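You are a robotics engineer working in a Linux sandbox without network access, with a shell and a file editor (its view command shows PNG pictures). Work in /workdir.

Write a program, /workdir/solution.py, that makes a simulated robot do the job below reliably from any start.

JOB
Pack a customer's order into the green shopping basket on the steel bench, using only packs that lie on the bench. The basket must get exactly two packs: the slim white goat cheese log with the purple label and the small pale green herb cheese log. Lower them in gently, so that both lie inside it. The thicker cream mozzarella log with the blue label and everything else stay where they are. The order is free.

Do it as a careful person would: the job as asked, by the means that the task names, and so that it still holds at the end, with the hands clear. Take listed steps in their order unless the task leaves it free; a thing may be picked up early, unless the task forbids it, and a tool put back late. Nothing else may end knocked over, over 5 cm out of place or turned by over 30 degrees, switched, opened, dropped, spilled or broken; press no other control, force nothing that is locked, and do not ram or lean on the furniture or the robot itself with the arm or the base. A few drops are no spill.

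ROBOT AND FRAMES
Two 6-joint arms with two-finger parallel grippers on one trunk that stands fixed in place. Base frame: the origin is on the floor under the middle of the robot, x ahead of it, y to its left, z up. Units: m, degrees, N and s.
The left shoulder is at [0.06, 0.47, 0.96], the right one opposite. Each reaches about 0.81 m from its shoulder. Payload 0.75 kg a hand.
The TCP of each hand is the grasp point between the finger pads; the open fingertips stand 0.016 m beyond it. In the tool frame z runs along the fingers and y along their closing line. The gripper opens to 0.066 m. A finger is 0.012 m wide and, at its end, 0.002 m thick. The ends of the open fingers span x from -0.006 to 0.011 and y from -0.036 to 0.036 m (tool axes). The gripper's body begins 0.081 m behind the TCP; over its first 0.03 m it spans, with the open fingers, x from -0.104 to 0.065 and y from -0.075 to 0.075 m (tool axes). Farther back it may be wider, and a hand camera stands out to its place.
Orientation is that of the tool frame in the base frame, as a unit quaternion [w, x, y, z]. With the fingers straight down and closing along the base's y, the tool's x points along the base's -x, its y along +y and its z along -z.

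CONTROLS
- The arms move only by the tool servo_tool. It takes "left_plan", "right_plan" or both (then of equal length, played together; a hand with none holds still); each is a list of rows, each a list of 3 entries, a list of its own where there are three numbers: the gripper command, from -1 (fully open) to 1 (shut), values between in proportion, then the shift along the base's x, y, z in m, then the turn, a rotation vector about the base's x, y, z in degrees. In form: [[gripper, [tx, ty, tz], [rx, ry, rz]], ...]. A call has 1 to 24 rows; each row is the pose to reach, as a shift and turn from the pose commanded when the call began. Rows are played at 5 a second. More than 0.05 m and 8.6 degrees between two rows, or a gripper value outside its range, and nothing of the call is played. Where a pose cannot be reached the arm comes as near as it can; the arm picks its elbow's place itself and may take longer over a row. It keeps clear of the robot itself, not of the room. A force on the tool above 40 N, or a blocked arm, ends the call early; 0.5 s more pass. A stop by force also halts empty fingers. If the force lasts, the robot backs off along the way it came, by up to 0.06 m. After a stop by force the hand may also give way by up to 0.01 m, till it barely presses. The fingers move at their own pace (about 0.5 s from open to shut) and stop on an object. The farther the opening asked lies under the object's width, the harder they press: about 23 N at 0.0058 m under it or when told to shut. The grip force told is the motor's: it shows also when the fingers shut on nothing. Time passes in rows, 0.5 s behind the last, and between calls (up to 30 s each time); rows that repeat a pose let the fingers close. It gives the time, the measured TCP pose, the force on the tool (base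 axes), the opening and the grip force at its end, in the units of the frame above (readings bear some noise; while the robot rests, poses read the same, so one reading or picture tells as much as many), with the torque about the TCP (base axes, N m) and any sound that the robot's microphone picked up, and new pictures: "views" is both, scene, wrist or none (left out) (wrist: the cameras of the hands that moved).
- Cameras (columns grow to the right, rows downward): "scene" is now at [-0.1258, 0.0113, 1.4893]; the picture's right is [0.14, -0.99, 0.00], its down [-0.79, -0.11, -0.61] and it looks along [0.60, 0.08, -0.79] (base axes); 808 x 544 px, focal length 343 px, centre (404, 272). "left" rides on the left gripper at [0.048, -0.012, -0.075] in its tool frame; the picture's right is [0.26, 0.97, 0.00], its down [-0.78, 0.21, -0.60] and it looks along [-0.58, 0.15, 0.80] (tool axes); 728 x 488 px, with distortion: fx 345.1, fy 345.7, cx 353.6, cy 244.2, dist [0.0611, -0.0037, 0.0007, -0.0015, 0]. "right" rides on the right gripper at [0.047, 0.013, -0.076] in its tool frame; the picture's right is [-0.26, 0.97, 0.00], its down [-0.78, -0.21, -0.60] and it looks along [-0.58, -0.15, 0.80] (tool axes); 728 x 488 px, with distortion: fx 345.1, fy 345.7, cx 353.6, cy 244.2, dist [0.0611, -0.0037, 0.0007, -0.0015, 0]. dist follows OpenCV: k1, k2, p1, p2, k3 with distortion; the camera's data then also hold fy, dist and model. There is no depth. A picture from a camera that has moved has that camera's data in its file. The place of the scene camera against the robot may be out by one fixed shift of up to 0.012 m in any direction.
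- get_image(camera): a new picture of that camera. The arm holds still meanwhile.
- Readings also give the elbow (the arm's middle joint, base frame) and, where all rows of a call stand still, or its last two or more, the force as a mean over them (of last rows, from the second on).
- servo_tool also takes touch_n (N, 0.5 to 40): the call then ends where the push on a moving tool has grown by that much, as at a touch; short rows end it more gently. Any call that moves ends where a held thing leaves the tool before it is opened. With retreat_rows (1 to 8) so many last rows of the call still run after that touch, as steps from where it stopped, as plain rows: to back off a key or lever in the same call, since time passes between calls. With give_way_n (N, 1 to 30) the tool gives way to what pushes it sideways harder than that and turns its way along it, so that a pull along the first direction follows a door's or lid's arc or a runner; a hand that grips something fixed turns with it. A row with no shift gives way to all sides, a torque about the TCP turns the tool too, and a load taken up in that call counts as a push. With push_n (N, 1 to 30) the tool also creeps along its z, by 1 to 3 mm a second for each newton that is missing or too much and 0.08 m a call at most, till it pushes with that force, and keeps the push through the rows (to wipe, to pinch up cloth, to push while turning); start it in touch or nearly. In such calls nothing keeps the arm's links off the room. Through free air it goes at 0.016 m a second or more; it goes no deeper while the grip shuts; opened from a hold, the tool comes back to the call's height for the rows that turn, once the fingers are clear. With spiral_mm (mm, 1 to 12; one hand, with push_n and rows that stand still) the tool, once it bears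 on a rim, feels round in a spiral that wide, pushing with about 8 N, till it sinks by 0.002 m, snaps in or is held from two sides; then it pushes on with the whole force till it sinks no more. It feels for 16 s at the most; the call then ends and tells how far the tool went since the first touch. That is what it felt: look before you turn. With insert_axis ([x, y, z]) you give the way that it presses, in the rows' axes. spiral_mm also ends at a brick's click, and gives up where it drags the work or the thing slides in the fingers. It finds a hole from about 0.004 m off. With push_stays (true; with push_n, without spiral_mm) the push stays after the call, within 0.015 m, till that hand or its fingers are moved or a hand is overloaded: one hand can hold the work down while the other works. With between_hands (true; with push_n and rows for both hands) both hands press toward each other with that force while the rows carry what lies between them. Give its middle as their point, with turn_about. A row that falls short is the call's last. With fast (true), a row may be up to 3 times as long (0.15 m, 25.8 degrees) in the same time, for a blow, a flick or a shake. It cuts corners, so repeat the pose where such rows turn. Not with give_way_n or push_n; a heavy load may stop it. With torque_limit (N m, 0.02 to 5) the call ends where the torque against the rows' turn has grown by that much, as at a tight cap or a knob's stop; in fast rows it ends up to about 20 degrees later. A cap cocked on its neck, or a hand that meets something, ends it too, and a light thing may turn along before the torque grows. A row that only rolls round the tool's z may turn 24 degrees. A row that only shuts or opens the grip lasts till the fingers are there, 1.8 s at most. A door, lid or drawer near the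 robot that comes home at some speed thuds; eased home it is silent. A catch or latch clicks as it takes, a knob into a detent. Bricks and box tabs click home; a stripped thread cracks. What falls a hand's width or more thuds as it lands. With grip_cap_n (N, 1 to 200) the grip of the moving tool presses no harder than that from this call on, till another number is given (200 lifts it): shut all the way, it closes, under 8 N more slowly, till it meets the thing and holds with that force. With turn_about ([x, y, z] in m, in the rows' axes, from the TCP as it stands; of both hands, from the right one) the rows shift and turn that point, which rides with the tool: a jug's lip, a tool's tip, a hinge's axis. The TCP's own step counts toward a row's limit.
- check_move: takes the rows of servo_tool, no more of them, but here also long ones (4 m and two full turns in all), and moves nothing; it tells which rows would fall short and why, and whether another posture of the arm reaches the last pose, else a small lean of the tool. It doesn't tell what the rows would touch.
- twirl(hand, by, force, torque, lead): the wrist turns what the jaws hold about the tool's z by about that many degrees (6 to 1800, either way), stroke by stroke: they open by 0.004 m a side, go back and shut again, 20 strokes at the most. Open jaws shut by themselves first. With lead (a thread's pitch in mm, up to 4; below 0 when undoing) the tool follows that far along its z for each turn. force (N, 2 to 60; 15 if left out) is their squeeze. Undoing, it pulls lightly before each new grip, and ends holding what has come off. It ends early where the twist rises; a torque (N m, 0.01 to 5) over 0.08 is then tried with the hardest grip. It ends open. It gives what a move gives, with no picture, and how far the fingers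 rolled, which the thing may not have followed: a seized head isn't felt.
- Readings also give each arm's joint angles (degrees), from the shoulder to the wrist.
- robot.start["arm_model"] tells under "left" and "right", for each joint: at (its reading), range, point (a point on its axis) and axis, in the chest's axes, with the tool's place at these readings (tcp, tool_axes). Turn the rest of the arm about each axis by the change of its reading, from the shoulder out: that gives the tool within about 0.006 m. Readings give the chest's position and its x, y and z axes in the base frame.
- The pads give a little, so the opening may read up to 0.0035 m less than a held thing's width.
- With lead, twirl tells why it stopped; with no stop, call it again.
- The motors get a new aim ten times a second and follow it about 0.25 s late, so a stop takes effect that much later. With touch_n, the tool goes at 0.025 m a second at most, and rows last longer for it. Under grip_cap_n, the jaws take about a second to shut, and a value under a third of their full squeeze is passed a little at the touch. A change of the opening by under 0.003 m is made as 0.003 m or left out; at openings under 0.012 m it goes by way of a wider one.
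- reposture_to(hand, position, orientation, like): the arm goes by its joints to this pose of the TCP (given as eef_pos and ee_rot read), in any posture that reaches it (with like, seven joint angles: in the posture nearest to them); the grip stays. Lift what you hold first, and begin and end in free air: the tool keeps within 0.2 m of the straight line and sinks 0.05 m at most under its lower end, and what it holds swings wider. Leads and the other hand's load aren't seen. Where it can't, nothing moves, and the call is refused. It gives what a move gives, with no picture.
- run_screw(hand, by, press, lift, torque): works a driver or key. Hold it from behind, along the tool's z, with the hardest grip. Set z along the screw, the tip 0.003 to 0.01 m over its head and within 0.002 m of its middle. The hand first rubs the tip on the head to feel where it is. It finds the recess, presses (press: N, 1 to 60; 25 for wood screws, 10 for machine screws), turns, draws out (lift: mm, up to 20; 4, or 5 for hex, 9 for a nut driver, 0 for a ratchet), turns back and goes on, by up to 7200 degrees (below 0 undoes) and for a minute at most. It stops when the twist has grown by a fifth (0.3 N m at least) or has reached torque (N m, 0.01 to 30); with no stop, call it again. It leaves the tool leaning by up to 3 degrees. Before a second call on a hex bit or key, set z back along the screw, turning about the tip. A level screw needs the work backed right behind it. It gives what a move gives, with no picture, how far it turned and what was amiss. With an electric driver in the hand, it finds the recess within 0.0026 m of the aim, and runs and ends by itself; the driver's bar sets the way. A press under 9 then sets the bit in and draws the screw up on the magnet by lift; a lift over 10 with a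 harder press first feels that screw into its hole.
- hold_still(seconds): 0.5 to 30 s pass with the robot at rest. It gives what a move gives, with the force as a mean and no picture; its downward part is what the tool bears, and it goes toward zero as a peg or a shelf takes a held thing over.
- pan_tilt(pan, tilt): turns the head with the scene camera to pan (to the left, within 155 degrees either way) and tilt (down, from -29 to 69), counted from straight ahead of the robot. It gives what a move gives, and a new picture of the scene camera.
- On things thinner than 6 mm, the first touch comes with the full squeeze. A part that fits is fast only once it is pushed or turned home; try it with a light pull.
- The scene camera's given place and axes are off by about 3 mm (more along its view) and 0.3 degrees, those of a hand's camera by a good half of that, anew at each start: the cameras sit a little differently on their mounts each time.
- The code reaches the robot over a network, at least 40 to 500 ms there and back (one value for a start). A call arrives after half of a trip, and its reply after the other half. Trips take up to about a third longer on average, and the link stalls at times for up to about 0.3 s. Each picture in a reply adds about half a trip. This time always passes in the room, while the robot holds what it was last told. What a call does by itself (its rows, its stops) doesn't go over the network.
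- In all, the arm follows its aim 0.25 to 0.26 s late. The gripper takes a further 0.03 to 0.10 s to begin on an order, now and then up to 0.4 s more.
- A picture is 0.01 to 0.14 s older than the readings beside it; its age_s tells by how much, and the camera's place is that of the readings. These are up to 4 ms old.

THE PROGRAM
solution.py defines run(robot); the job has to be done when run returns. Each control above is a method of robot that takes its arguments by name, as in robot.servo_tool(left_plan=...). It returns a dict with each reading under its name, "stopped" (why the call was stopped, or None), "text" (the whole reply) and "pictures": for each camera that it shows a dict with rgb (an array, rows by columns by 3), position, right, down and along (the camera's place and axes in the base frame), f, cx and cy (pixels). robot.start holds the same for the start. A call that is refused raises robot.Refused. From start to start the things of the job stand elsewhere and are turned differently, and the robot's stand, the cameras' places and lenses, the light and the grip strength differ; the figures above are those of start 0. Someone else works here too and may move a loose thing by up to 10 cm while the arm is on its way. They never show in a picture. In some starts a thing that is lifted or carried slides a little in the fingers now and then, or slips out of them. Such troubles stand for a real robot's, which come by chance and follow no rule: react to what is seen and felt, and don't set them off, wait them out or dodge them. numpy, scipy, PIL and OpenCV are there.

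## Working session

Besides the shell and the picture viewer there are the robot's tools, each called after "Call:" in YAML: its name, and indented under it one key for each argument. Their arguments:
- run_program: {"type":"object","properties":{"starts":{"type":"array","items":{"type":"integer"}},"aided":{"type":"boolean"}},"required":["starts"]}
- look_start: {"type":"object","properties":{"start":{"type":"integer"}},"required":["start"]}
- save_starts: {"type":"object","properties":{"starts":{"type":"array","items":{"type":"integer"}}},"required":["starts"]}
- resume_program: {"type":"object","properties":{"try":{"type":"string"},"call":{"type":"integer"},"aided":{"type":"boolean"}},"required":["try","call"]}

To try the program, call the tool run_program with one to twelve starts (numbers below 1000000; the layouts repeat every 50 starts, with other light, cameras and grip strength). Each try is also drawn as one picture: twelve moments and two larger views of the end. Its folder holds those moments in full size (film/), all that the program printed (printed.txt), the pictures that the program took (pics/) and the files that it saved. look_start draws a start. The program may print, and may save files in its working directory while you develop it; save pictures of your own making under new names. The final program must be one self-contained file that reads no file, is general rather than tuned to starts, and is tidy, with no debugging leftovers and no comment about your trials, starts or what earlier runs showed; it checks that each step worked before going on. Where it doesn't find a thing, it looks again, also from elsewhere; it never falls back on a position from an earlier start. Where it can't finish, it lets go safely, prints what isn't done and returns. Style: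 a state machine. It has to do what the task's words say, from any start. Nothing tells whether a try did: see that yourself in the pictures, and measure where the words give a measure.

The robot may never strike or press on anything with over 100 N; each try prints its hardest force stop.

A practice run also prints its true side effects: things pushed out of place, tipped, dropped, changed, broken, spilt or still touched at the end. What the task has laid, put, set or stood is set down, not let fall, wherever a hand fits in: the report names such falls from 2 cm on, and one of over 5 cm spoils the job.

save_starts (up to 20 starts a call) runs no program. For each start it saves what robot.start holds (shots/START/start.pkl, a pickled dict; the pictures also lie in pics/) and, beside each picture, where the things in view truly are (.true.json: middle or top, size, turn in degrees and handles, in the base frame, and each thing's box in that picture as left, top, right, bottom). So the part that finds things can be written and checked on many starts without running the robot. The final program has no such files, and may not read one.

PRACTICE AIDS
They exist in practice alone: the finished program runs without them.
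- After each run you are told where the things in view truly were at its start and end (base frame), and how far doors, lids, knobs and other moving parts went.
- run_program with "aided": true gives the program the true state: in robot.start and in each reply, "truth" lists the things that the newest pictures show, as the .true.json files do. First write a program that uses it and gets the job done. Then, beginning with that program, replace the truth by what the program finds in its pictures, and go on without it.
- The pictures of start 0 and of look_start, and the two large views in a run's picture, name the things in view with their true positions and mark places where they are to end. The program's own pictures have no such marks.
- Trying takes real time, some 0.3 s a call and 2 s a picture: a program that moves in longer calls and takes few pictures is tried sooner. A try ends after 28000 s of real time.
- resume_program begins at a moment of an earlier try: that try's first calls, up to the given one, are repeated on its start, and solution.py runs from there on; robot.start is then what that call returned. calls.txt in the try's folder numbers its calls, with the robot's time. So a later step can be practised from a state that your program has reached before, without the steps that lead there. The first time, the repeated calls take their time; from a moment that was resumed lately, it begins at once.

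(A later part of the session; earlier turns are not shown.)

View /tmp/m8.png

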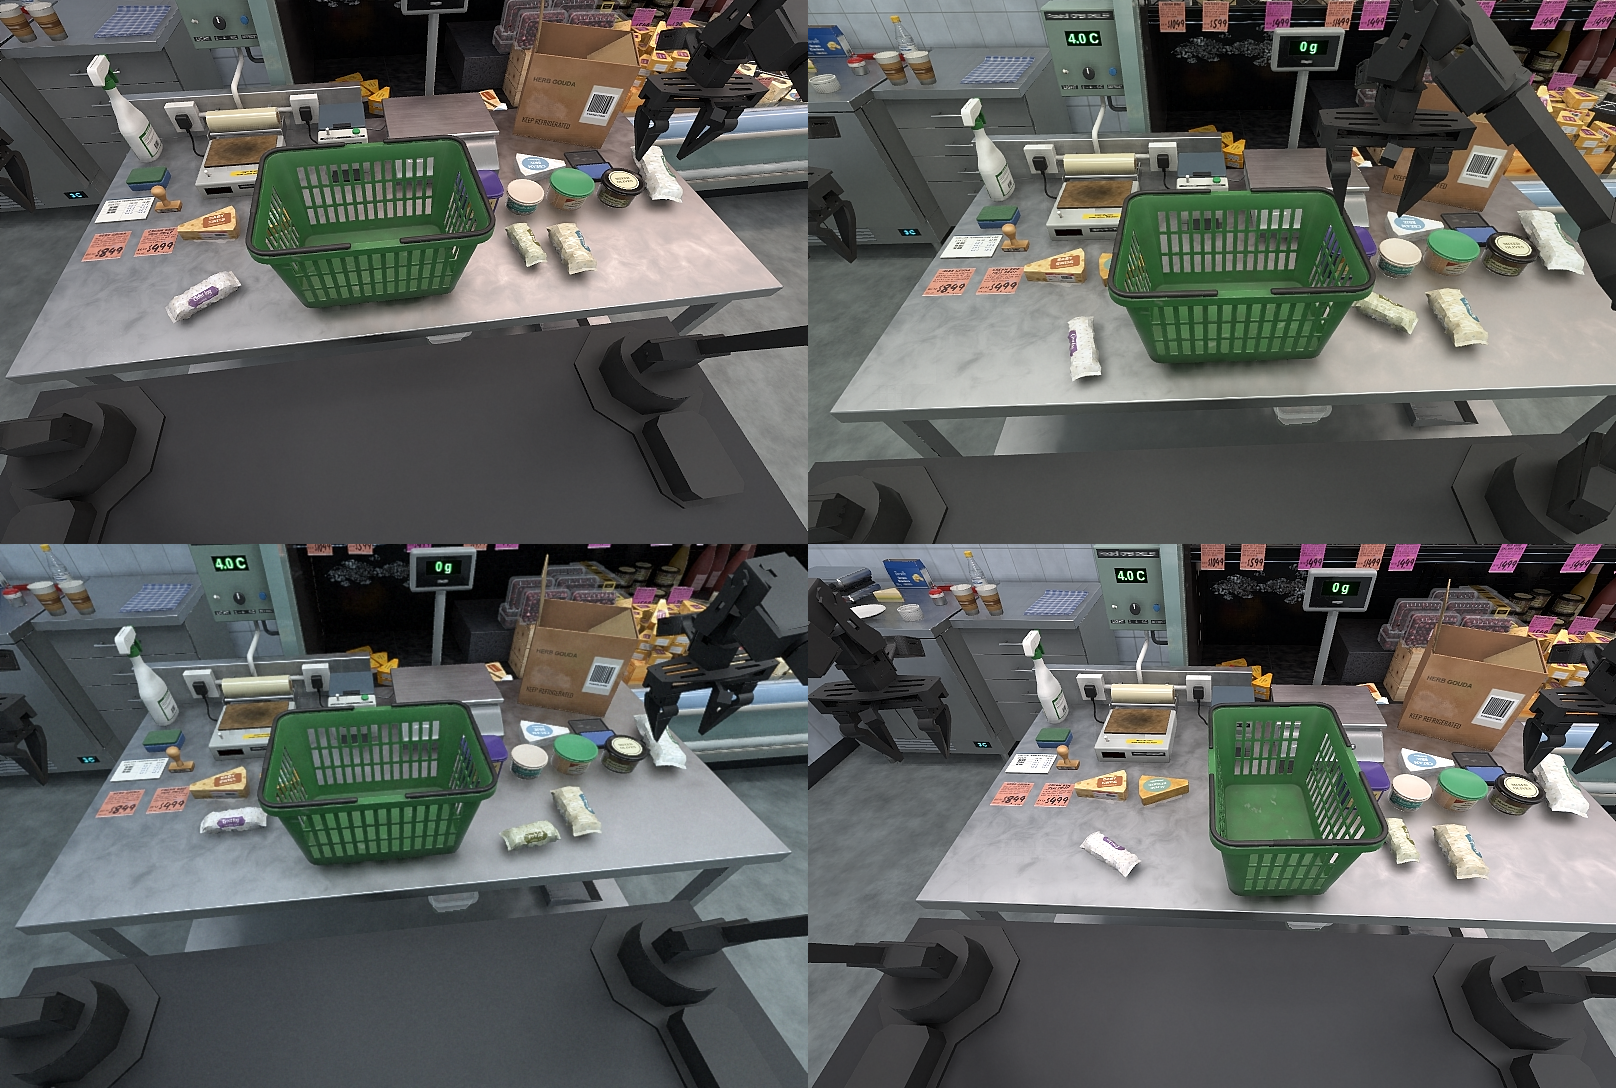

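View /tmp/m12.png

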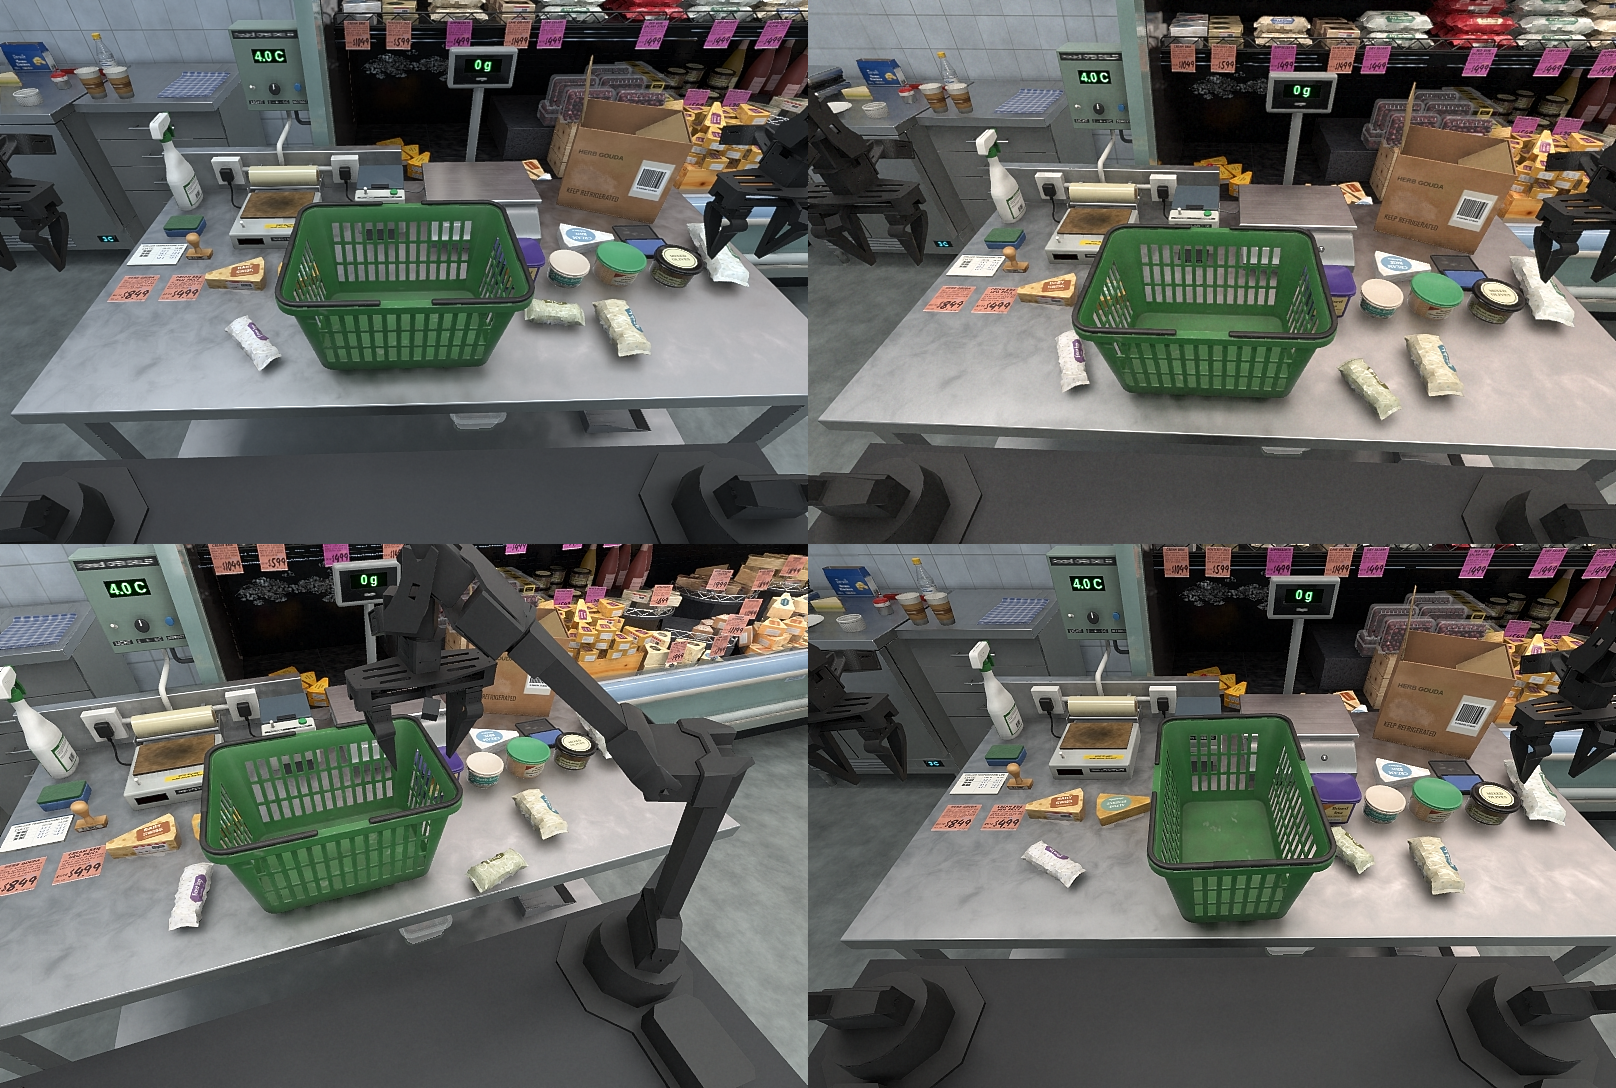

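```bash
cd /workdir; python3 -c "
from PIL import Image
import json
M=Image.new('RGB',(1600,1200))
k=0
for s in range(20):
  for cam,name in [('left','goat log pack'),('right','herb log pack')]:
    t=json.load(open(f'shots/{s}/pics/000_{cam}.true.json'))
    im=Image.open(f'shots/{s}/pics/000_{cam}.png')
    for th in t['things']:
        if th['name']==name and 'box' in th:
            b=th['box'];cx=(b[0]+b[2])//2;cy=(b[1]+b[3])//2
            M.paste(im.crop((cx-100,cy-100,cx+100,cy+100)),((k%8)*200,(k//8)*200));k+=1
M.crop((0,0,1600,200*((k+7)//8))).save('/tmp/a.png')
import pickle
for s in range(20):
    d=pickle.load(open(f'shots/{s}/start.pkl','rb'))
    print(s,d['left_eef_pos'],d['right_eef_pos'],d['right_ee_rot'],d['pictures']['scene']['position'],d['pictures']['left']['f'],d['pictures']['right']['f'],d['pictures']['left']['rgb'].shape, 'dist' in d['pictures']['scene'])
"
```

```text
0 [0.3001, 0.4701, 1.1579] [0.3005, -0.47, 1.1579] [-0.003, -0.002, 1.0, -0.001] [-0.1258  0.0113  1.4893] 345.1 345.1 (488, 728, 3) False
1 [0.3001, 0.4697, 1.1584] [0.3005, -0.4703, 1.1579] [-0.003, -0.001, 1.0, -0.001] [-0.125   0.0034  1.4894] 345.1 345.1 (488, 728, 3) False
2 [0.3008, 0.4695, 1.1575] [0.3006, -0.4696, 1.1577] [-0.003, 0.002, 1.0, 0.001] [-0.1195  0.0087  1.4976] 345.1 345.1 (488, 728, 3) False
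3 [0.3005, 0.4704, 1.1575] [0.3006, -0.47, 1.1581] [-0.004, -0.002, 1.0, -0.001] [-0.1218 -0.0023  1.4937] 345.1 345.1 (488, 728, 3) False
4 [0.3002, 0.4702, 1.1586] [0.3006, -0.4699, 1.1585] [-0.003, -0.001, 1.0, 0.002] [-0.1204 -0.0018  1.4956] 345.1 345.1 (488, 728, 3) False
5 [0.3006, 0.4704, 1.1579] [0.3002, -0.4696, 1.1585] [-0.003, -0.001, 1.0, 0.001] [-0.1193  0.0118  1.4984] 345.1 345.1 (488, 728, 3) False
6 [0.3001, 0.4699, 1.1582] [0.3007, -0.4701, 1.1582] [-0.004, -0.001, 1.0, -0.001] [-0.1188  0.0018  1.498 ] 345.1 345.1 (488, 728, 3) False
7 [0.3001, 0.4704, 1.1577] [0.3006, -0.47, 1.1584] [-0.003, 0.002, 1.0, 0.001] [-0.1246  0.003   1.4899] 345.1 345.1 (488, 728, 3) False
8 [0.3006, 0.4706, 1.1574] [0.3008, -0.4701, 1.1581] [-0.003, -0.002, 1.0, -0.001] [-0.1258 -0.0109  1.4893] 345.1 345.1 (488, 728, 3) False
9 [0.3006, 0.4702, 1.158] [0.2905, -0.2039, 1.2169] [-0.003, 0.001, 1.0, -0.004] [-0.1155 -0.0034  1.5036] 345.1 345.1 (488, 728, 3) False
10 [0.3004, 0.4703, 1.1579] [0.3005, -0.4699, 1.1584] [-0.004, -0.001, 1.0, 0.002] [-0.1211 -0.0093  1.4954] 345.1 345.1 (488, 728, 3) False
11 [0.2998, 0.4706, 1.1583] [0.3003, -0.4699, 1.158] [-0.004, 0.0, 1.0, 0.001] [-0.1205  0.0036  1.4956] 345.1 345.1 (488, 728, 3) False
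12 [0.3005, 0.4704, 1.1585] [0.3007, -0.4702, 1.158] [-0.003, 0.001, 1.0, -0.001] [-0.1148 -0.0023  1.5048] 345.1 345.1 (488, 728, 3) False
13 [0.3003, 0.47, 1.1585] [0.3002, -0.4698, 1.1584] [-0.004, 0.002, 1.0, 0.001] [-0.1136  0.0036  1.5071] 345.1 345.1 (488, 728, 3) False
14 [0.3005, 0.4702, 1.1581] [0.2418, -0.1606, 1.2166] [-0.001, 0.0, 1.0, -0.003] [-0.1207 -0.0268  1.5015] 345.1 345.1 (488, 728, 3) False
15 [0.3003, 0.4701, 1.1582] [0.3003, -0.4703, 1.1584] [-0.004, 0.002, 1.0, 0.001] [-1.1750e-01 -7.0000e-04  1.5001e+00] 345.1 345.1 (488, 728, 3) False
16 [0.3004, 0.4706, 1.1578] [0.3004, -0.4699, 1.1589] [-0.002, -0.001, 1.0, 0.002] [-0.1115 -0.0032  1.5116] 345.1 345.1 (488, 728, 3) False
17 [0.3003, 0.4703, 1.1579] [0.3003, -0.47, 1.1584] [-0.003, -0.002, 1.0, -0.001] [-0.1183  0.0061  1.4991] 345.1 345.1 (488, 728, 3) False
18 [0.3005, 0.4699, 1.1579] [0.3006, -0.4699, 1.1582] [-0.003, 0.001, 1.0, 0.001] [-0.1191 -0.0022  1.4975] 345.1 345.1 (488, 728, 3) False
19 [0.3003, 0.4699, 1.158] [0.3007, -0.4696, 1.1583] [-0.003, 0.001, 1.0, 0.002] [-0.1191  0.0117  1.4987] 345.1 345.1 (488, 728, 3) False
```

View /tmp/a.png

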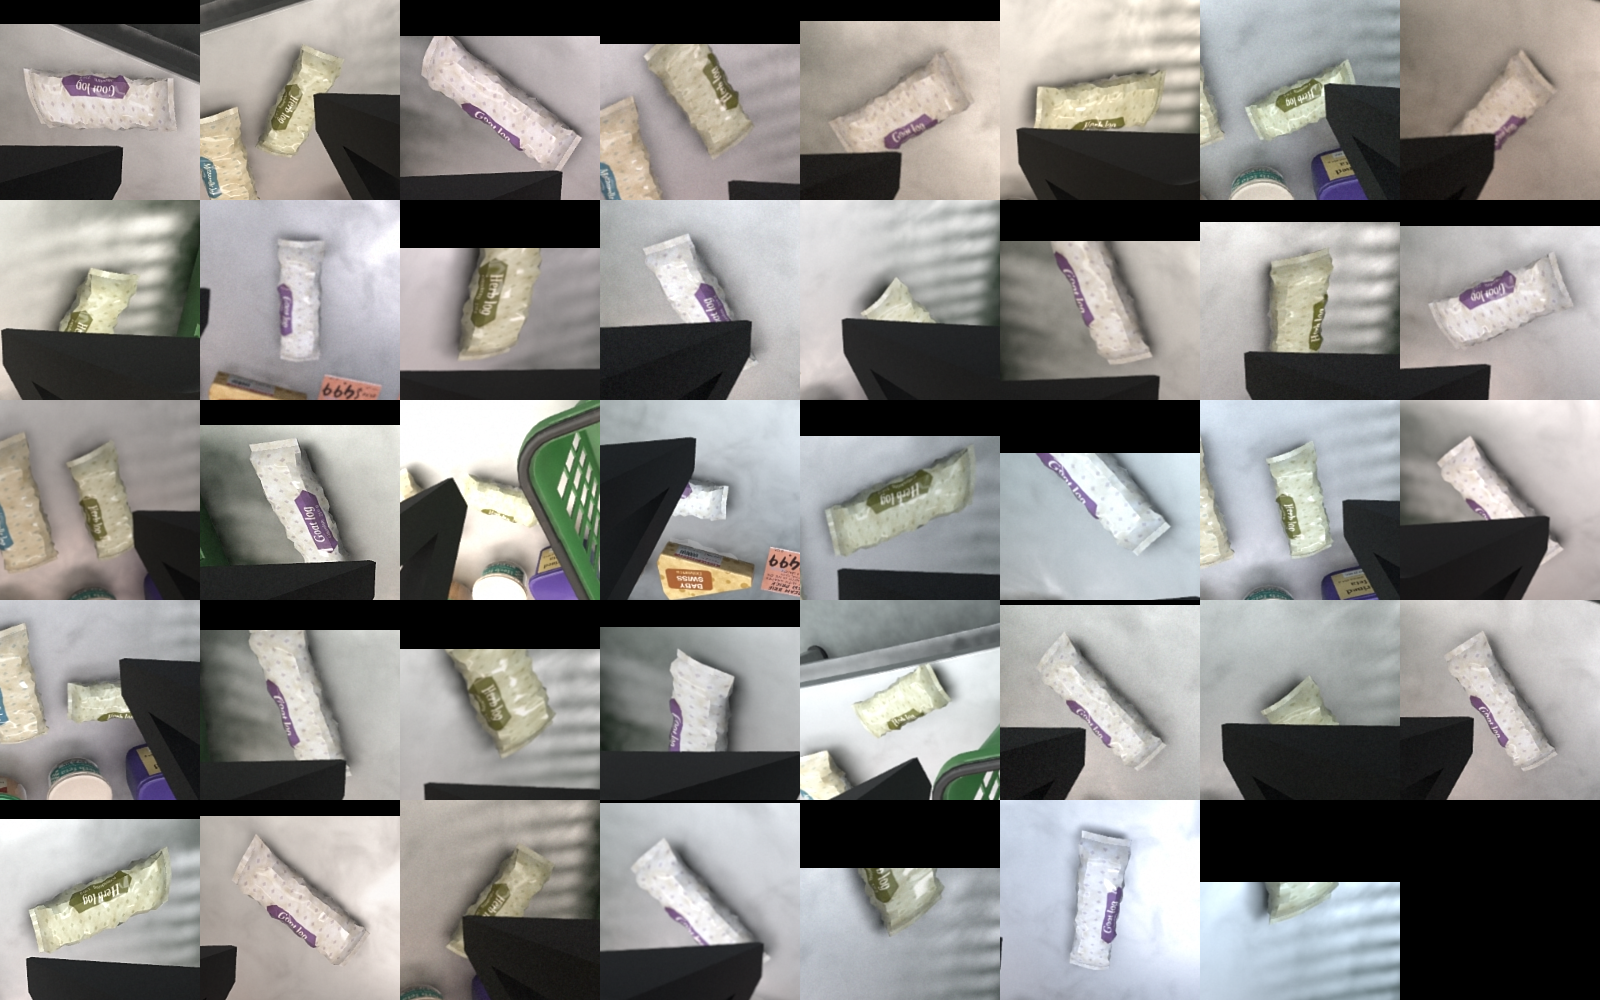

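```bash
mkdir -p /workdir/dev; cd /workdir; cat > dev/xlib.py <<'E'
import numpy as np, pickle, json
from scipy.spatial.transform import Rotation as Rot
LOG=[]
def q2R(q): return Rot.from_quat([q[1],q[2],q[3],q[0]]).as_matrix()
def down(yaw):
    return Rot.from_euler('z',yaw,degrees=True).as_matrix()@np.diag([-1.,1,-1])
class X:
    def __init__(s,robot):
        s.r=robot; s.last=robot.start; s.grip={'left':-1,'right':-1}; s.cmd={h:s.pose(h) for h in ('left','right')}
        s.log('start',robot.start)
    def log(s,tag,d):
        LOG.append((tag,d)); s.last=d
    def save(s): pickle.dump(LOG,open('log.pkl','wb'))
    def pose(s,h): return np.array(s.last[h+'_eef_pos']),q2R(s.last[h+'_ee_rot'])
    def rel(s,h,dp,dR=np.eye(3),step=0.03,astep=7,hold=0,tag='',**kw):
        rv=Rot.from_matrix(dR).as_rotvec(degrees=True)
        n=max(1,int(np.ceil(max(np.linalg.norm(dp)/step,np.linalg.norm(rv)/astep))))
        m=int(np.ceil(n/(24-hold))); n=int(np.ceil(n/m))
        for j in range(m):
            rows=[[s.grip[h],list(map(float,np.array(dp)/m*(i+1)/n)),list(map(float,rv/m*(i+1)/n))] for i in range(n)]
            rows+= [rows[-1]]*hold
            k=dict(kw)
            if j<m-1: k.pop('views',None)
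            d=s.r.servo_tool(**{h+'_plan':rows},**k); s.log(tag,d)
            if d['stopped']: print('STOP',d['stopped']); break
        s.cmd[h]=(s.cmd[h][0]+dp,dR@s.cmd[h][1])
        p,R=s.pose(h)
        print(tag,h,'t',d['time'],'cmd',s.cmd[h][0].round(4),'err mm',((p-s.cmd[h][0])*1000).round(1),'rot',Rot.from_matrix(R@s.cmd[h][1].T).as_rotvec(degrees=True).round(1),'F',d[h+'_wrist_force'],'w',d[h+'_width'],d[h+'_gripper_force'],d[h+'_joint angles'])
        return d
    def go(s,h,p,R,**kw):
        return s.rel(h,np.array(p)-s.cmd[h][0],R@s.cmd[h][1].T,**kw)
    def pic(s,c,tag=''):
        d=s.r.get_image(camera=c); LOG.append((tag,d)); return d
def truth(d,name):
    t=d['truth']
    if isinstance(t,dict): t=t.get('things',t)
    for th in t:
        if th['name']==name: return th
E
cat > dev/e1.py <<'E'
def run(robot):
    x=X(robot)
    try:
        print(robot.start['truth'])
        d=robot.pan_tilt(pan=0,tilt=45); x.log('pan',d); print(d['text'])
        for h,name in (('left','goat log pack'),('right','herb log pack')):
            th=truth(robot.start,name); c=np.array(th['centre']); yaw=(th['yaw']+90)%180-90
            R=down(yaw)
            x.go(h,[c[0],c[1],1.10],R,views='both',tag='h1.10')
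            for z in (1.0,0.94,0.90,0.87):
                d=x.go(h,[c[0],c[1],z],R,views='both',tag=f'h{z}')
            print(d['text']); print(d['truth'])
            for i in range(3):
                x.rel(h,np.array([0,0.003,0]),tag='small')
            for i in range(6):
                x.rel(h,np.array([0,-0.003,0]),tag='small')
            for i in range(3):
                x.rel(h,np.array([0.003,0.003,0]),tag='small')
            for i in range(3):
                x.rel(h,np.array([0,0,0.003]),tag='small')
            x.rel(h,np.array([0,0,0]),hold=5,tag='hold')
            x.go(h,[c[0],c[1],1.10],R,views='both',tag='h1.10')
            x.go(h,[0.3,0.47*np.sign(c[1]),1.16],down(0),views='both',tag='home')
        print(x.pic('left')['text'])
        print(robot.check_move(left_plan=[[-1,[0.2,-0.5,-0.32],[0,0,0]]])['text'])
    finally: x.save()
E
cat dev/xlib.py dev/e1.py > solution.py
```

```text
(no output)
```

Call:
run_program:
  starts: [0]
  aided: true

```text
start 0: the program ran to its end; ended at 52 s after 49 calls; force stops 0; side effects: none; picture: runs/002_start0/film.png
truly, at the start (base frame, m): goat log pack middle [0.38, 0.35, 0.821], turned -73.0 degrees; shopping basket middle [0.528, -0.031, 0.915], turned -179.0 degrees; herb log pack middle [0.436, -0.387, 0.821], turned -34.0 degrees; mozzarella log pack middle [0.49, -0.49, 0.825], turned 0.0 degrees
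truly, at the end (base frame, m): goat log pack middle [0.38, 0.35, 0.821], turned -73.0 degrees; shopping basket middle [0.528, -0.031, 0.915], turned -179.0 degrees; herb log pack middle [0.436, -0.387, 0.821], turned -34.0 degrees; mozzarella log pack middle [0.49, -0.49, 0.825], turned 0.0 degrees
truly, parts that move: shopping basket right handle turns from 90 (shut) to -12 (open) degrees: 90 at the start, 90 to 90 on the way, 90 at the end; shopping basket left handle turns from 90 (shut) to -12 (open) degrees: 90 at the start, 90 to 90 on the way, 90 at the end; deli scale tare button slides from 0 (shut) to 2 (open) mm: -0 at the start, -0 to -0 on the way, -0 at the end
56.9, 47.9]
small right t 38.5 cmd [ 0.436 -0.384  0.87 ] err mm [-2.3  1.8  0.8] rot [-0.3  0.1 -0.1] F [1.3, 1.7, 3.8] w 0.0659 0.1 [13.3, 14.7, 0.0, 108.6, -0.3, 56.9, 47.5]
small right t 39.3 cmd [ 0.436 -0.387  0.87 ] err mm [-1.5  0.9  0.5] rot [-0.3  0.1 -0.1] F [3.7, 1.4, 3.8] w 0.0659 0.2 [12.8, 14.7, 0.0, 108.6, -0.3, 56.9, 47.0]
small right t 40.1 cmd [ 0.436 -0.39   0.87 ] err mm [-1.9  0.7 -0.3] rot [-0.3  0.2 -0.1] F [6.5, 2.2, 4.2] w 0.0659 0.1 [12.3, 14.7, 0.0, 108.8, -0.3, 56.9, 46.6]
small right t 40.9 cmd [ 0.436 -0.393  0.87 ] err mm [-2.5  1.5 -1.5] rot [-0.4  0.4 -0.1] F [8.2, 2.3, 4.1] w 0.0659 0.0 [12.0, 14.7, 0.0, 109.0, -0.3, 56.8, 46.2]
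small right t 41.6 cmd [ 0.436 -0.396  0.87 ] err mm [-2.3  1.5 -1.4] rot [-0.3  0.5 -0.1] F [8.2, 1.7, 3.3] w 0.0659 0.0 [11.5, 14.7, 0.0, 109.1, -0.3, 56.7, 45.7]
small right t 42.4 cmd [ 0.439 -0.393  0.87 ] err mm [-5.9 -2.2 -2.3] rot [-0.4  0.5 -0.1] F [-12.7, -2.8, -0.8] w 0.0659 0.1 [11.5, 14.7, 0.0, 109.2, -0.3, 56.7, 45.6]
small right t 43.2 cmd [ 0.442 -0.39   0.87 ] err mm [-5.  -1.8 -1. ] rot [-0.3  0.2  0. ] F [-15.1, -4.5, -1.2] w 0.0659 0.0 [11.8, 15.1, 0.0, 108.4, -0.3, 56.7, 45.9]
small right t 44.0 cmd [ 0.445 -0.387  0.87 ] err mm [-5.1 -2.1 -1.1] rot [-0.3  0.1  0. ] F [-15.3, -4.1, -0.5] w 0.0659 0.1 [12.2, 15.6, 0.0, 107.6, -0.3, 57.1, 46.3]
small right t 44.8 cmd [ 0.445 -0.387  0.873] err mm [-5.5 -2.  -3. ] rot [-0.4  0.5  0. ] F [-13.0, -3.3, -2.1] w 0.0659 0.0 [12.2, 15.6, 0.0, 107.3, -0.3, 57.6, 46.3]
small right t 45.5 cmd [ 0.445 -0.387  0.876] err mm [-5.3 -1.9 -4.7] rot [-0.4  0.6  0. ] F [-11.8, -3.0, -3.0] w 0.0659 0.0 [12.2, 15.6, 0.0, 107.0, -0.3, 58.1, 46.3]
small right t 46.3 cmd [ 0.445 -0.387  0.879] err mm [-5.9 -1.7 -6.5] rot [-0.5  1.   0. ] F [-9.7, -3.2, -4.8] w 0.0659 0.1 [12.3, 15.6, 0.0, 106.8, -0.3, 58.7, 46.4]
hold right t 48.1 cmd [ 0.445 -0.387  0.879] err mm [-5.6 -1.3 -6.1] rot [-0.4  1.   0. ] F [-5.4, -2.7, -3.1] w 0.0659 0.0 [12.3, 15.6, 0.0, 106.7, -0.3, 58.8, 46.4]
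h1.10 right t 50.3 cmd [ 0.436 -0.387  1.1  ] err mm [  2.2   0.8 -11.9] rot [-0.6  1.5  0. ] F [-4.7, -2.7, -9.7] w 0.0659 0.1 [12.6, 7.0, 0.0, 75.9, -0.3, 98.8, 46.5]
home right t 52.2 cmd [ 0.3  -0.47  1.16] err mm [ 5.5  2.  -2. ] rot [ 0.   0.3 -0.1] F [11.7, 1.3, 9.1] w 0.0659 0.1 [0.5, -18.4, 0.0, 90.1, 0.0, 108.7, 0.5]
taken
left hand would fall short: row 1 (row 1: the arm is stretched; short by 0.088 m and 0.0 degrees; no clear posture reaches the last pose from here)
```

```bash
cd /workdir; ls runs/002_start0 runs/002_start0/pics | head -70; cut -c1-230 runs/002_start0/printed.txt | head -120
```

```text
runs/002_start0:
calls.txt
film
film.png
log.pkl
pics
printed.txt
solution.py

runs/002_start0/pics:
000_left.json
000_left.png
000_right.json
000_right.png
000_scene.json
000_scene.png
001_scene.json
001_scene.png
002_left.json
002_left.png
002_scene.json
002_scene.png
003_left.json
003_left.png
003_scene.json
003_scene.png
004_left.json
004_left.png
004_scene.json
004_scene.png
005_left.json
005_left.png
005_scene.json
005_scene.png
006_left.json
006_left.png
006_scene.json
006_scene.png
025_left.json
025_left.png
025_scene.json
025_scene.png
026_left.json
026_left.png
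026_scene.json
026_scene.png
027_right.json
027_right.png
027_scene.json
027_scene.png
028_right.json
028_right.png
028_scene.json
028_scene.png
029_right.json
029_right.png
029_scene.json
029_scene.png
030_right.json
030_right.png
030_scene.json
030_scene.png
031_right.json
031_right.png
031_scene.json
031_scene.png
050_right.json
050_right.png
050_scene.json
050_scene.png
[{'name': 'goat log pack', 'centre': [0.38, 0.35, 0.821], 'size': [0.15, 0.05, 0.042], 'yaw': -73.0, 'tilt': 0, 'foot_top_z': [0.8, 0.842]}, {'name': 'shopping basket', 'centre': [0.528, -0.031, 0.915], 'size': [0.43, 0.3, 0.23], 
time: 1.2
left_eef_pos: [0.3001, 0.4701, 1.1579]
left_ee_rot: [-0.004, 0.0, 1.0, 0.0]
left_wrist_force: [-0.4, 0.9, -1.7]
left_moment: [-0.03, -0.32, -0.06]
left_width: 0.0659
left_gripper_force: 0.2
left_joint angles: [0.0, -19.3, 0.0, 90.8, 0.0, 109.0, -0.1]
left_elbow: [0.017, 0.4699, 1.2629]
right_eef_pos: [0.3005, -0.47, 1.1579]
right_ee_rot: [-0.003, -0.002, 1.0, -0.001]
right_wrist_force: [-1.2, 0.1, -0.9]
right_moment: [-0.05, -0.25, -0.04]
right_width: 0.0659
right_gripper_force: 0.0
right_joint angles: [0.1, -19.2, 0.0, 90.8, -0.1, 108.9, -0.2]
right_elbow: [0.0172, -0.47, 1.2631]
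chest position: [-0.0002, -0.0001, 0.9599]
chest axes: [[1.0, 0.0, 0.0], [0.0, 1.0, 0.0], [0.0, 0.0, 1.0]]
head pan, tilt: [0.0, 45.1]
h1.10 left t 4.1 cmd [0.38 0.35 1.1 ] err mm [-2.6  1.  -0.7] rot [-0.3  0.5  0.5] F [-13.5, 5.7, -10.5] w 0.0659 0.2 [20.3, -3.2, 0.0, 86.3, 0.4, 97.3, -52.2]
h1.0 left t 5.6 cmd [0.38 0.35 1.  ] err mm [-0.5 -0.8  6.1] rot [-0.5  0.1  0.1] F [1.0, -0.2, 7.5] w 0.0659 0.1 [20.4, -2.5, 0.0, 103.3, 0.6, 79.1, -52.6]
h0.94 left t 6.9 cmd [0.38 0.35 0.94] err mm [-0.3 -0.8  3. ] rot [-0.5  0.1 -0. ] F [0.8, -1.6, 6.2] w 0.0659 0.0 [20.4, 1.0, 0.0, 111.7, 0.6, 67.2, -52.9]
h0.9 left t 8.0 cmd [0.38 0.35 0.9 ] err mm [-1.3 -0.3  3.2] rot [-0.7  0.1 -0. ] F [2.4, -2.0, 7.1] w 0.0659 0.0 [20.4, 4.2, 0.0, 116.2, 0.7, 59.5, -53.0]
h0.87 left t 9.1 cmd [0.38 0.35 0.87] err mm [-1.1 -0.5  3.4] rot [-0.7  0.1  0.1] F [2.9, -1.1, 6.1] w 0.0659 0.1 [20.4, 7.5, 0.0, 118.6, 0.7, 53.9, -53.1]
time: 9.1
left_eef_pos: [0.3789, 0.3495, 0.8734]
left_ee_rot: [0.003, 0.594, 0.804, -0.005]
left_wrist_force: [2.9, -1.1, 6.1]
left_moment: [0.17, 0.28, -0.01]
left_width: 0.0659
left_gripper_force: 0.1
left_joint angles: [20.4, 7.5, 0.0, 118.6, 0.7, 53.9, -53.1]
left_elbow: [0.152, 0.436, 1.2498]
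right_eef_pos: [0.3003, -0.4701, 1.1579]
right_ee_rot: [-0.004, -0.001, 1.0, -0.001]
right_wrist_force: [-0.9, 0.5, -0.6]
right_moment: [-0.03, -0.19, -0.03]
right_width: 0.0659
right_gripper_force: 0.0
right_joint angles: [0.0, -19.2, 0.0, 90.8, -0.1, 108.9, -0.2]
right_elbow: [0.0172, -0.47, 1.2631]
left joints allow a turn about the tool's z of: [120.0, -220.0]
chest position: [-0.0002, -0.0001, 0.9599]
chest axes: [[1.0, 0.0, 0.0], [0.0, 1.0, 0.0], [0.0, 0.0, 1.0]]
head pan, tilt: [0.0, 45.1]
[{'name': 'goat log pack', 'centre': [0.38, 0.35, 0.821], 'size': [0.15, 0.05, 0.042], 'yaw': -73.0, 'tilt': 0, 'foot_top_z': [0.8, 0.842]}, {'name': 'shopping basket', 'centre': [0.528, -0.031, 0.915], 'size': [0.43, 0.3, 0.23], 
small left t 9.9 cmd [0.38  0.353 0.87 ] err mm [-1.1 -1.2  1.6] rot [-0.6  0.3 -0.2] F [3.3, -3.2, 5.8] w 0.0659 0.1 [20.0, 7.6, 0.0, 118.8, 0.7, 53.6, -53.5]
small left t 10.7 cmd [0.38  0.356 0.87 ] err mm [-1.4 -1.   0.6] rot [-0.6  0.4 -0. ] F [2.8, -2.9, 3.6] w 0.0659 0.0 [19.5, 7.6, 0.0, 119.0, 0.7, 53.6, -54.0]
small left t 11.5 cmd [0.38  0.359 0.87 ] err mm [-1.2 -1.1  0.3] rot [-0.5  0.5 -0. ] F [5.1, -2.9, 4.7] w 0.0659 0.1 [19.0, 7.6, 0.0, 119.1, 0.7, 53.6, -54.5]
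small left t 12.3 cmd [0.38  0.356 0.87 ] err mm [-1.4  1.   0. ] rot [-0.4  0.6 -0. ] F [0.2, 1.7, 2.1] w 0.0659 0.0 [19.1, 7.6, 0.0, 119.2, 0.7, 53.6, -54.4]
small left t 13.1 cmd [0.38  0.353 0.87 ] err mm [-2.4  1.9  0. ] rot [-0.4  0.6 -0. ] F [-5.5, 4.1, 0.0] w 0.0659 0.0 [19.5, 7.6, 0.0, 119.2, 0.7, 53.6, -54.0]
small left t 13.8 cmd [0.38 0.35 0.87] err mm [-3.4  2.1 -0.1] rot [-0.4  0.6 -0.1] F [-6.9, 3.7, 1.6] w 0.0659 0.1 [20.1, 7.7, 0.0, 119.1, 0.7, 53.6, -53.5]
small left t 14.6 cmd [0.38  0.347 0.87 ] err mm [-4.3  2.3 -0.3] rot [-0.4  0.6 -0.1] F [-11.2, 5.2, 1.4] w 0.0659 0.1 [20.5, 7.7, 0.0, 119.1, 0.8, 53.6, -53.0]
small left t 15.4 cmd [0.38  0.344 0.87 ] err mm [-3.8  3.3  0.3] rot [-0.4  0.6 -0. ] F [-12.2, 5.2, 0.0] w 0.0659 0.0 [20.9, 7.8, 0.0, 118.9, 0.8, 53.7, -52.6]
small left t 16.2 cmd [0.38  0.341 0.87 ] err mm [-3.8  3.1 -0.3] rot [-0.4  0.6 -0. ] F [-12.6, 5.9, 0.0] w 0.0659 0.1 [21.3, 8.1, 0.0, 118.6, 0.8, 53.7, -52.2]
small left t 17.0 cmd [0.383 0.344 0.87 ] err mm [-5.3  1.2  0.5] rot [-0.4  0.6 -0. ] F [-13.5, 4.3, -0.9] w 0.0659 0.0 [21.1, 8.2, 0.0, 118.3, 0.8, 53.9, -52.4]
small left t 17.8 cmd [0.386 0.347 0.87 ] err mm [-5.7 -0.1  1. ] rot [-0.4  0.6 -0. ] F [-14.2, 4.1, -0.9] w 0.0659 0.0 [20.6, 8.4, 0.0, 117.9, 0.8, 54.1, -52.8]
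small left t 18.5 cmd [0.389 0.35  0.87 ] err mm [-6.1  0.4  0.1] rot [-0.4  0.6 -0. ] F [-13.2, 3.7, -0.8] w 0.0659 0.0 [19.9, 8.7, 0.0, 117.7, 0.8, 54.1, -53.6]
small left t 19.3 cmd [0.389 0.35  0.873] err mm [-5.8  0.5 -1.7] rot [-0.4  0.8 -0. ] F [-13.2, 3.9, -0.7] w 0.0659 0.1 [19.9, 8.7, 0.0, 117.4, 0.8, 54.6, -53.6]
small left t 20.1 cmd [0.389 0.35  0.876] err mm [-5.9  0.6 -3.3] rot [-0.3  1.1 -0. ] F [-11.0, 3.1, -3.7] w 0.0659 0.1 [19.9, 8.7, 0.0, 117.0, 0.8, 55.3, -53.6]
small left t 20.9 cmd [0.389 0.35  0.879] err mm [-6.6  2.1 -5.8] rot [-0.1  1.5 -0. ] F [-8.0, 1.8, -6.0] w 0.0659 0.0 [19.7, 8.7, 0.0, 116.9, 0.8, 55.8, -53.8]
hold left t 22.6 cmd [0.389 0.35  0.879] err mm [-6.1  1.9 -5.1] rot [-0.2  1.4 -0. ] F [-3.9, 1.2, -3.9] w 0.0659 0.1 [19.7, 8.7, 0.0, 116.8, 0.8, 55.8, -53.8]
h1.10 left t 24.8 cmd [0.38 0.35 1.1 ] err mm [  0.7  -1.7 -13.5] rot [ 0.1  2.1 -0.1] F [0.2, 0.5, -9.1] w 0.0659 0.0 [20.4, -1.6, 0.0, 86.9, 0.6, 96.7, -52.7]
home left t 27.7 cmd [0.3  0.47 1.16] err mm [ 3.1 -1.2 -3.1] rot [-0.1  0.8 -0.5] F [9.0, -1.3, 1.9] w 0.0659 0.1 [0.2, -18.5, 0.0, 90.4, 0.1, 109.0, -0.3]
h1.10 right t 29.6 cmd [ 0.436 -0.387  1.1  ] err mm [-4.9 -1.6 -0.9] rot [-0.4  0.7  0.1] F [-14.5, -4.2, -9.1] w 0.0659 0.0 [12.5, 5.1, 0.0, 76.3, -0.2, 99.5, 46.3]
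h1.0 right t 31.1 cmd [ 0.436 -0.387  1.   ] err mm [-0.1 -0.1  4.4] rot [-0.2 -0.3  0.2] F [2.3, 0.9, 6.8] w 0.0659 0.2 [12.6, 5.6, 0.0, 93.8, -0.2, 80.5, 46.5]
h0.94 right t 32.4 cmd [ 0.436 -0.387  0.94 ] err mm [-0.1  0.4  4.3] rot [-0.2 -0.3  0. ] F [2.7, -0.1, 7.3] w 0.0659 0.1 [12.6, 8.4, 0.0, 101.8, -0.2, 69.6, 46.6]
h0.9 right t 33.5 cmd [ 0.436 -0.387  0.9  ] err mm [-0.3  0.5  2.9] rot [-0.2 -0.2 -0.1] F [3.0, -0.8, 6.5] w 0.0659 0.0 [12.7, 11.6, 0.0, 106.1, -0.2, 62.2, 46.8]
h0.87 right t 34.5 cmd [ 0.436 -0.387  0.87 ] err mm [-0.6  0.8  3.5] rot [-0.2 -0.3  0. ] F [3.8, 1.1, 5.9] w 0.0659 0.1 [12.7, 14.3, 0.0, 108.5, -0.2, 57.0, 46.8]
time: 34.5
left_eef_pos: [0.3024, 0.4696, 1.1576]
left_ee_rot: [-0.007, 0.003, 1.0, -0.001]
left_wrist_force: [6.8, -1.0, 1.9]
left_moment: [-0.01, -0.2, -0.03]
left_width: 0.0659
left_gripper_force: 0.1
left_joint angles: [0.0, -18.7, 0.0, 90.4, 0.1, 109.1, -0.3]
left_elbow: [0.0199, 0.4699, 1.2629]
right_eef_pos: [0.4354, -0.3862, 0.8735]
right_ee_rot: [0.003, 0.292, 0.956, -0.001]
right_wrist_force: [3.8, 1.1, 5.9]
right_moment: [-0.05, 0.39, -0.03]
right_width: 0.0659
right_gripper_force: 0.1
right_joint angles: [12.7, 14.3, 0.0, 108.5, -0.2, 57.0, 46.8]
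right_elbow: [0.189, -0.441, 1.2362]
right joints allow a turn about the tool's z of: [120.0, -220.0]
chest position: [-0.0002, -0.0001, 0.9599]
chest axes: [[1.0, 0.0, 0.0], [0.0, 1.0, 0.0], [0.0, 0.0, 1.0]]
head pan, tilt: [0.0, 45.1]
[{'name': 'goat log pack', 'centre': [0.38, 0.35, 0.821], 'size': [0.15, 0.05, 0.042], 'yaw': -73.0, 'tilt': 0, 'foot_top_z': [0.8, 0.842]}, {'name': 'shopping basket', 'centre': [0.528, -0.031, 0.915], 'size': [0.43, 0.3, 0.23], 
small right t 35.4 cmd [ 0.436 -0.384  0.87 ] err mm [-1.4  0.1  2.5] rot [-0.3 -0.2  0. ] F [0.6, -1.0, 6.2] w 0.0659 0.1 [13.0, 14.4, 0.0, 108.6, -0.3, 56.9, 47.2]
small right t 36.2 cmd [ 0.436 -0.381  0.87 ] err mm [-2.1 -0.3  1.5] rot [-0.3 -0.   0. ] F [-4.0, -1.8, 4.4] w 0.0659 0.2 [13.5, 14.6, 0.0, 108.6, -0.3, 56.9, 47.6]
small right t 37.0 cmd [ 0.436 -0.378  0.87 ] err mm [-2.8 -0.9  0.8] rot [-0.3  0.1  0. ] F [-7.8, -2.2, 2.7] w 0.0659 0.0 [13.8, 14.7, 0.0, 108.6, -0.3, 56.9, 48.0]
small right t 37.8 cmd [ 0.436 -0.381  0.87 ] err mm [-2.6  1.5  0.9] rot [-0.3  0.1 -0.1] F [-6.2, -0.3, 2.6] w 0.0659 0.1 [13.7, 14.7, 0.0, 108.6, -0.3, 56.9, 47.9]
small right t 38.5 cmd [ 0.436 -0.384  0.87 ] err mm [-2.3  1.8  0.8] rot [-0.3  0.1 -0.1] F [1.3, 1.7, 3.8] w 0.0659 0.1 [13.3, 14.7, 0.0, 108.6, -0.3, 56.9, 47.5]
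small right t 39.3 cmd [ 0.436 -0.387  0.87 ] err mm [-1.5  0.9  0.5] rot [-0.3  0.1 -0.1] F [3.7, 1.4, 3.8] w 0.0659 0.2 [12.8, 14.7, 0.0, 108.6, -0.3, 56.9, 47.0]
small right t 40.1 cmd [ 0.436 -0.39   0.87 ] err mm [-1.9  0.7 -0.3] rot [-0.3  0.2 -0.1] F [6.5, 2.2, 4.2] w 0.0659 0.1 [12.3, 14.7, 0.0, 108.8, -0.3, 56.9, 46.6]
small right t 40.9 cmd [ 0.436 -0.393  0.87 ] err mm [-2.5  1.5 -1.5] rot [-0.4  0.4 -0.1] F [8.2, 2.3, 4.1] w 0.0659 0.0 [12.0, 14.7, 0.0, 109.0, -0.3, 56.8, 46.2]
small right t 41.6 cmd [ 0.436 -0.396  0.87 ] err mm [-2.3  1.5 -1.4] rot [-0.3  0.5 -0.1] F [8.2, 1.7, 3.3] w 0.0659 0.0 [11.5, 14.7, 0.0, 109.1, -0.3, 56.7, 45.7]
small right t 42.4 cmd [ 0.439 -0.393  0.87 ] err mm [-5.9 -2.2 -2.3] rot [-0.4  0.5 -0.1] F [-12.7, -2.8, -0.8] w 0.0659 0.1 [11.5, 14.7, 0.0, 109.2, -0.3, 56.7, 45.6]
small right t 43.2 cmd [ 0.442 -0.39   0.87 ] err mm [-5.  -1.8 -1. ] rot [-0.3  0.2  0. ] F [-15.1, -4.5, -1.2] w 0.0659 0.0 [11.8, 15.1, 0.0, 108.4, -0.3, 56.7, 45.9]
small right t 44.0 cmd [ 0.445 -0.387  0.87 ] err mm [-5.1 -2.1 -1.1] rot [-0.3  0.1  0. ] F [-15.3, -4.1, -0.5] w 0.0659 0.1 [12.2, 15.6, 0.0, 107.6, -0.3, 57.1, 46.3]
small right t 44.8 cmd [ 0.445 -0.387  0.873] err mm [-5.5 -2.  -3. ] rot [-0.4  0.5  0. ] F [-13.0, -3.3, -2.1] w 0.0659 0.0 [12.2, 15.6, 0.0, 107.3, -0.3, 57.6, 46.3]
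small right t 45.5 cmd [ 0.445 -0.387  0.876] err mm [-5.3 -1.9 -4.7] rot [-0.4  0.6  0. ] F [-11.8, -3.0, -3.0] w 0.0659 0.0 [12.2, 15.6, 0.0, 107.0, -0.3, 58.1, 46.3]
small right t 46.3 cmd [ 0.445 -0.387  0.879] err mm [-5.9 -1.7 -6.5] rot [-0.5  1.   0. ] F [-9.7, -3.2, -4.8] w 0.0659 0.1 [12.3, 15.6, 0.0, 106.8, -0.3, 58.7, 46.4]
hold right t 48.1 cmd [ 0.445 -0.387  0.879] err mm [-5.6 -1.3 -6.1] rot [-0.4  1.   0. ] F [-5.4, -2.7, -3.1] w 0.0659 0.0 [12.3, 15.6, 0.0, 106.7, -0.3, 58.8, 46.4]
h1.10 right t 50.3 cmd [ 0.436 -0.387  1.1  ] err mm [  2.2   0.8 -11.9] rot [-0.6  1.5  0. ] F [-4.7, -2.7, -9.7] w 0.0659 0.1 [12.6, 7.0, 0.0, 75.9, -0.3, 98.8, 46.5]
home right t 52.2 cmd [ 0.3  -0.47  1.16] err mm [ 5.5  2.  -2. ] rot [ 0.   0.3 -0.1] F [11.7, 1.3, 9.1] w 0.0659 0.1 [0.5, -18.4, 0.0, 90.1, 0.0, 108.7, 0.5]
taken
left hand would fall short: row 1 (row 1: the arm is stretched; short by 0.088 m and 0.0 degrees; no clear posture reaches the last pose from here)
```

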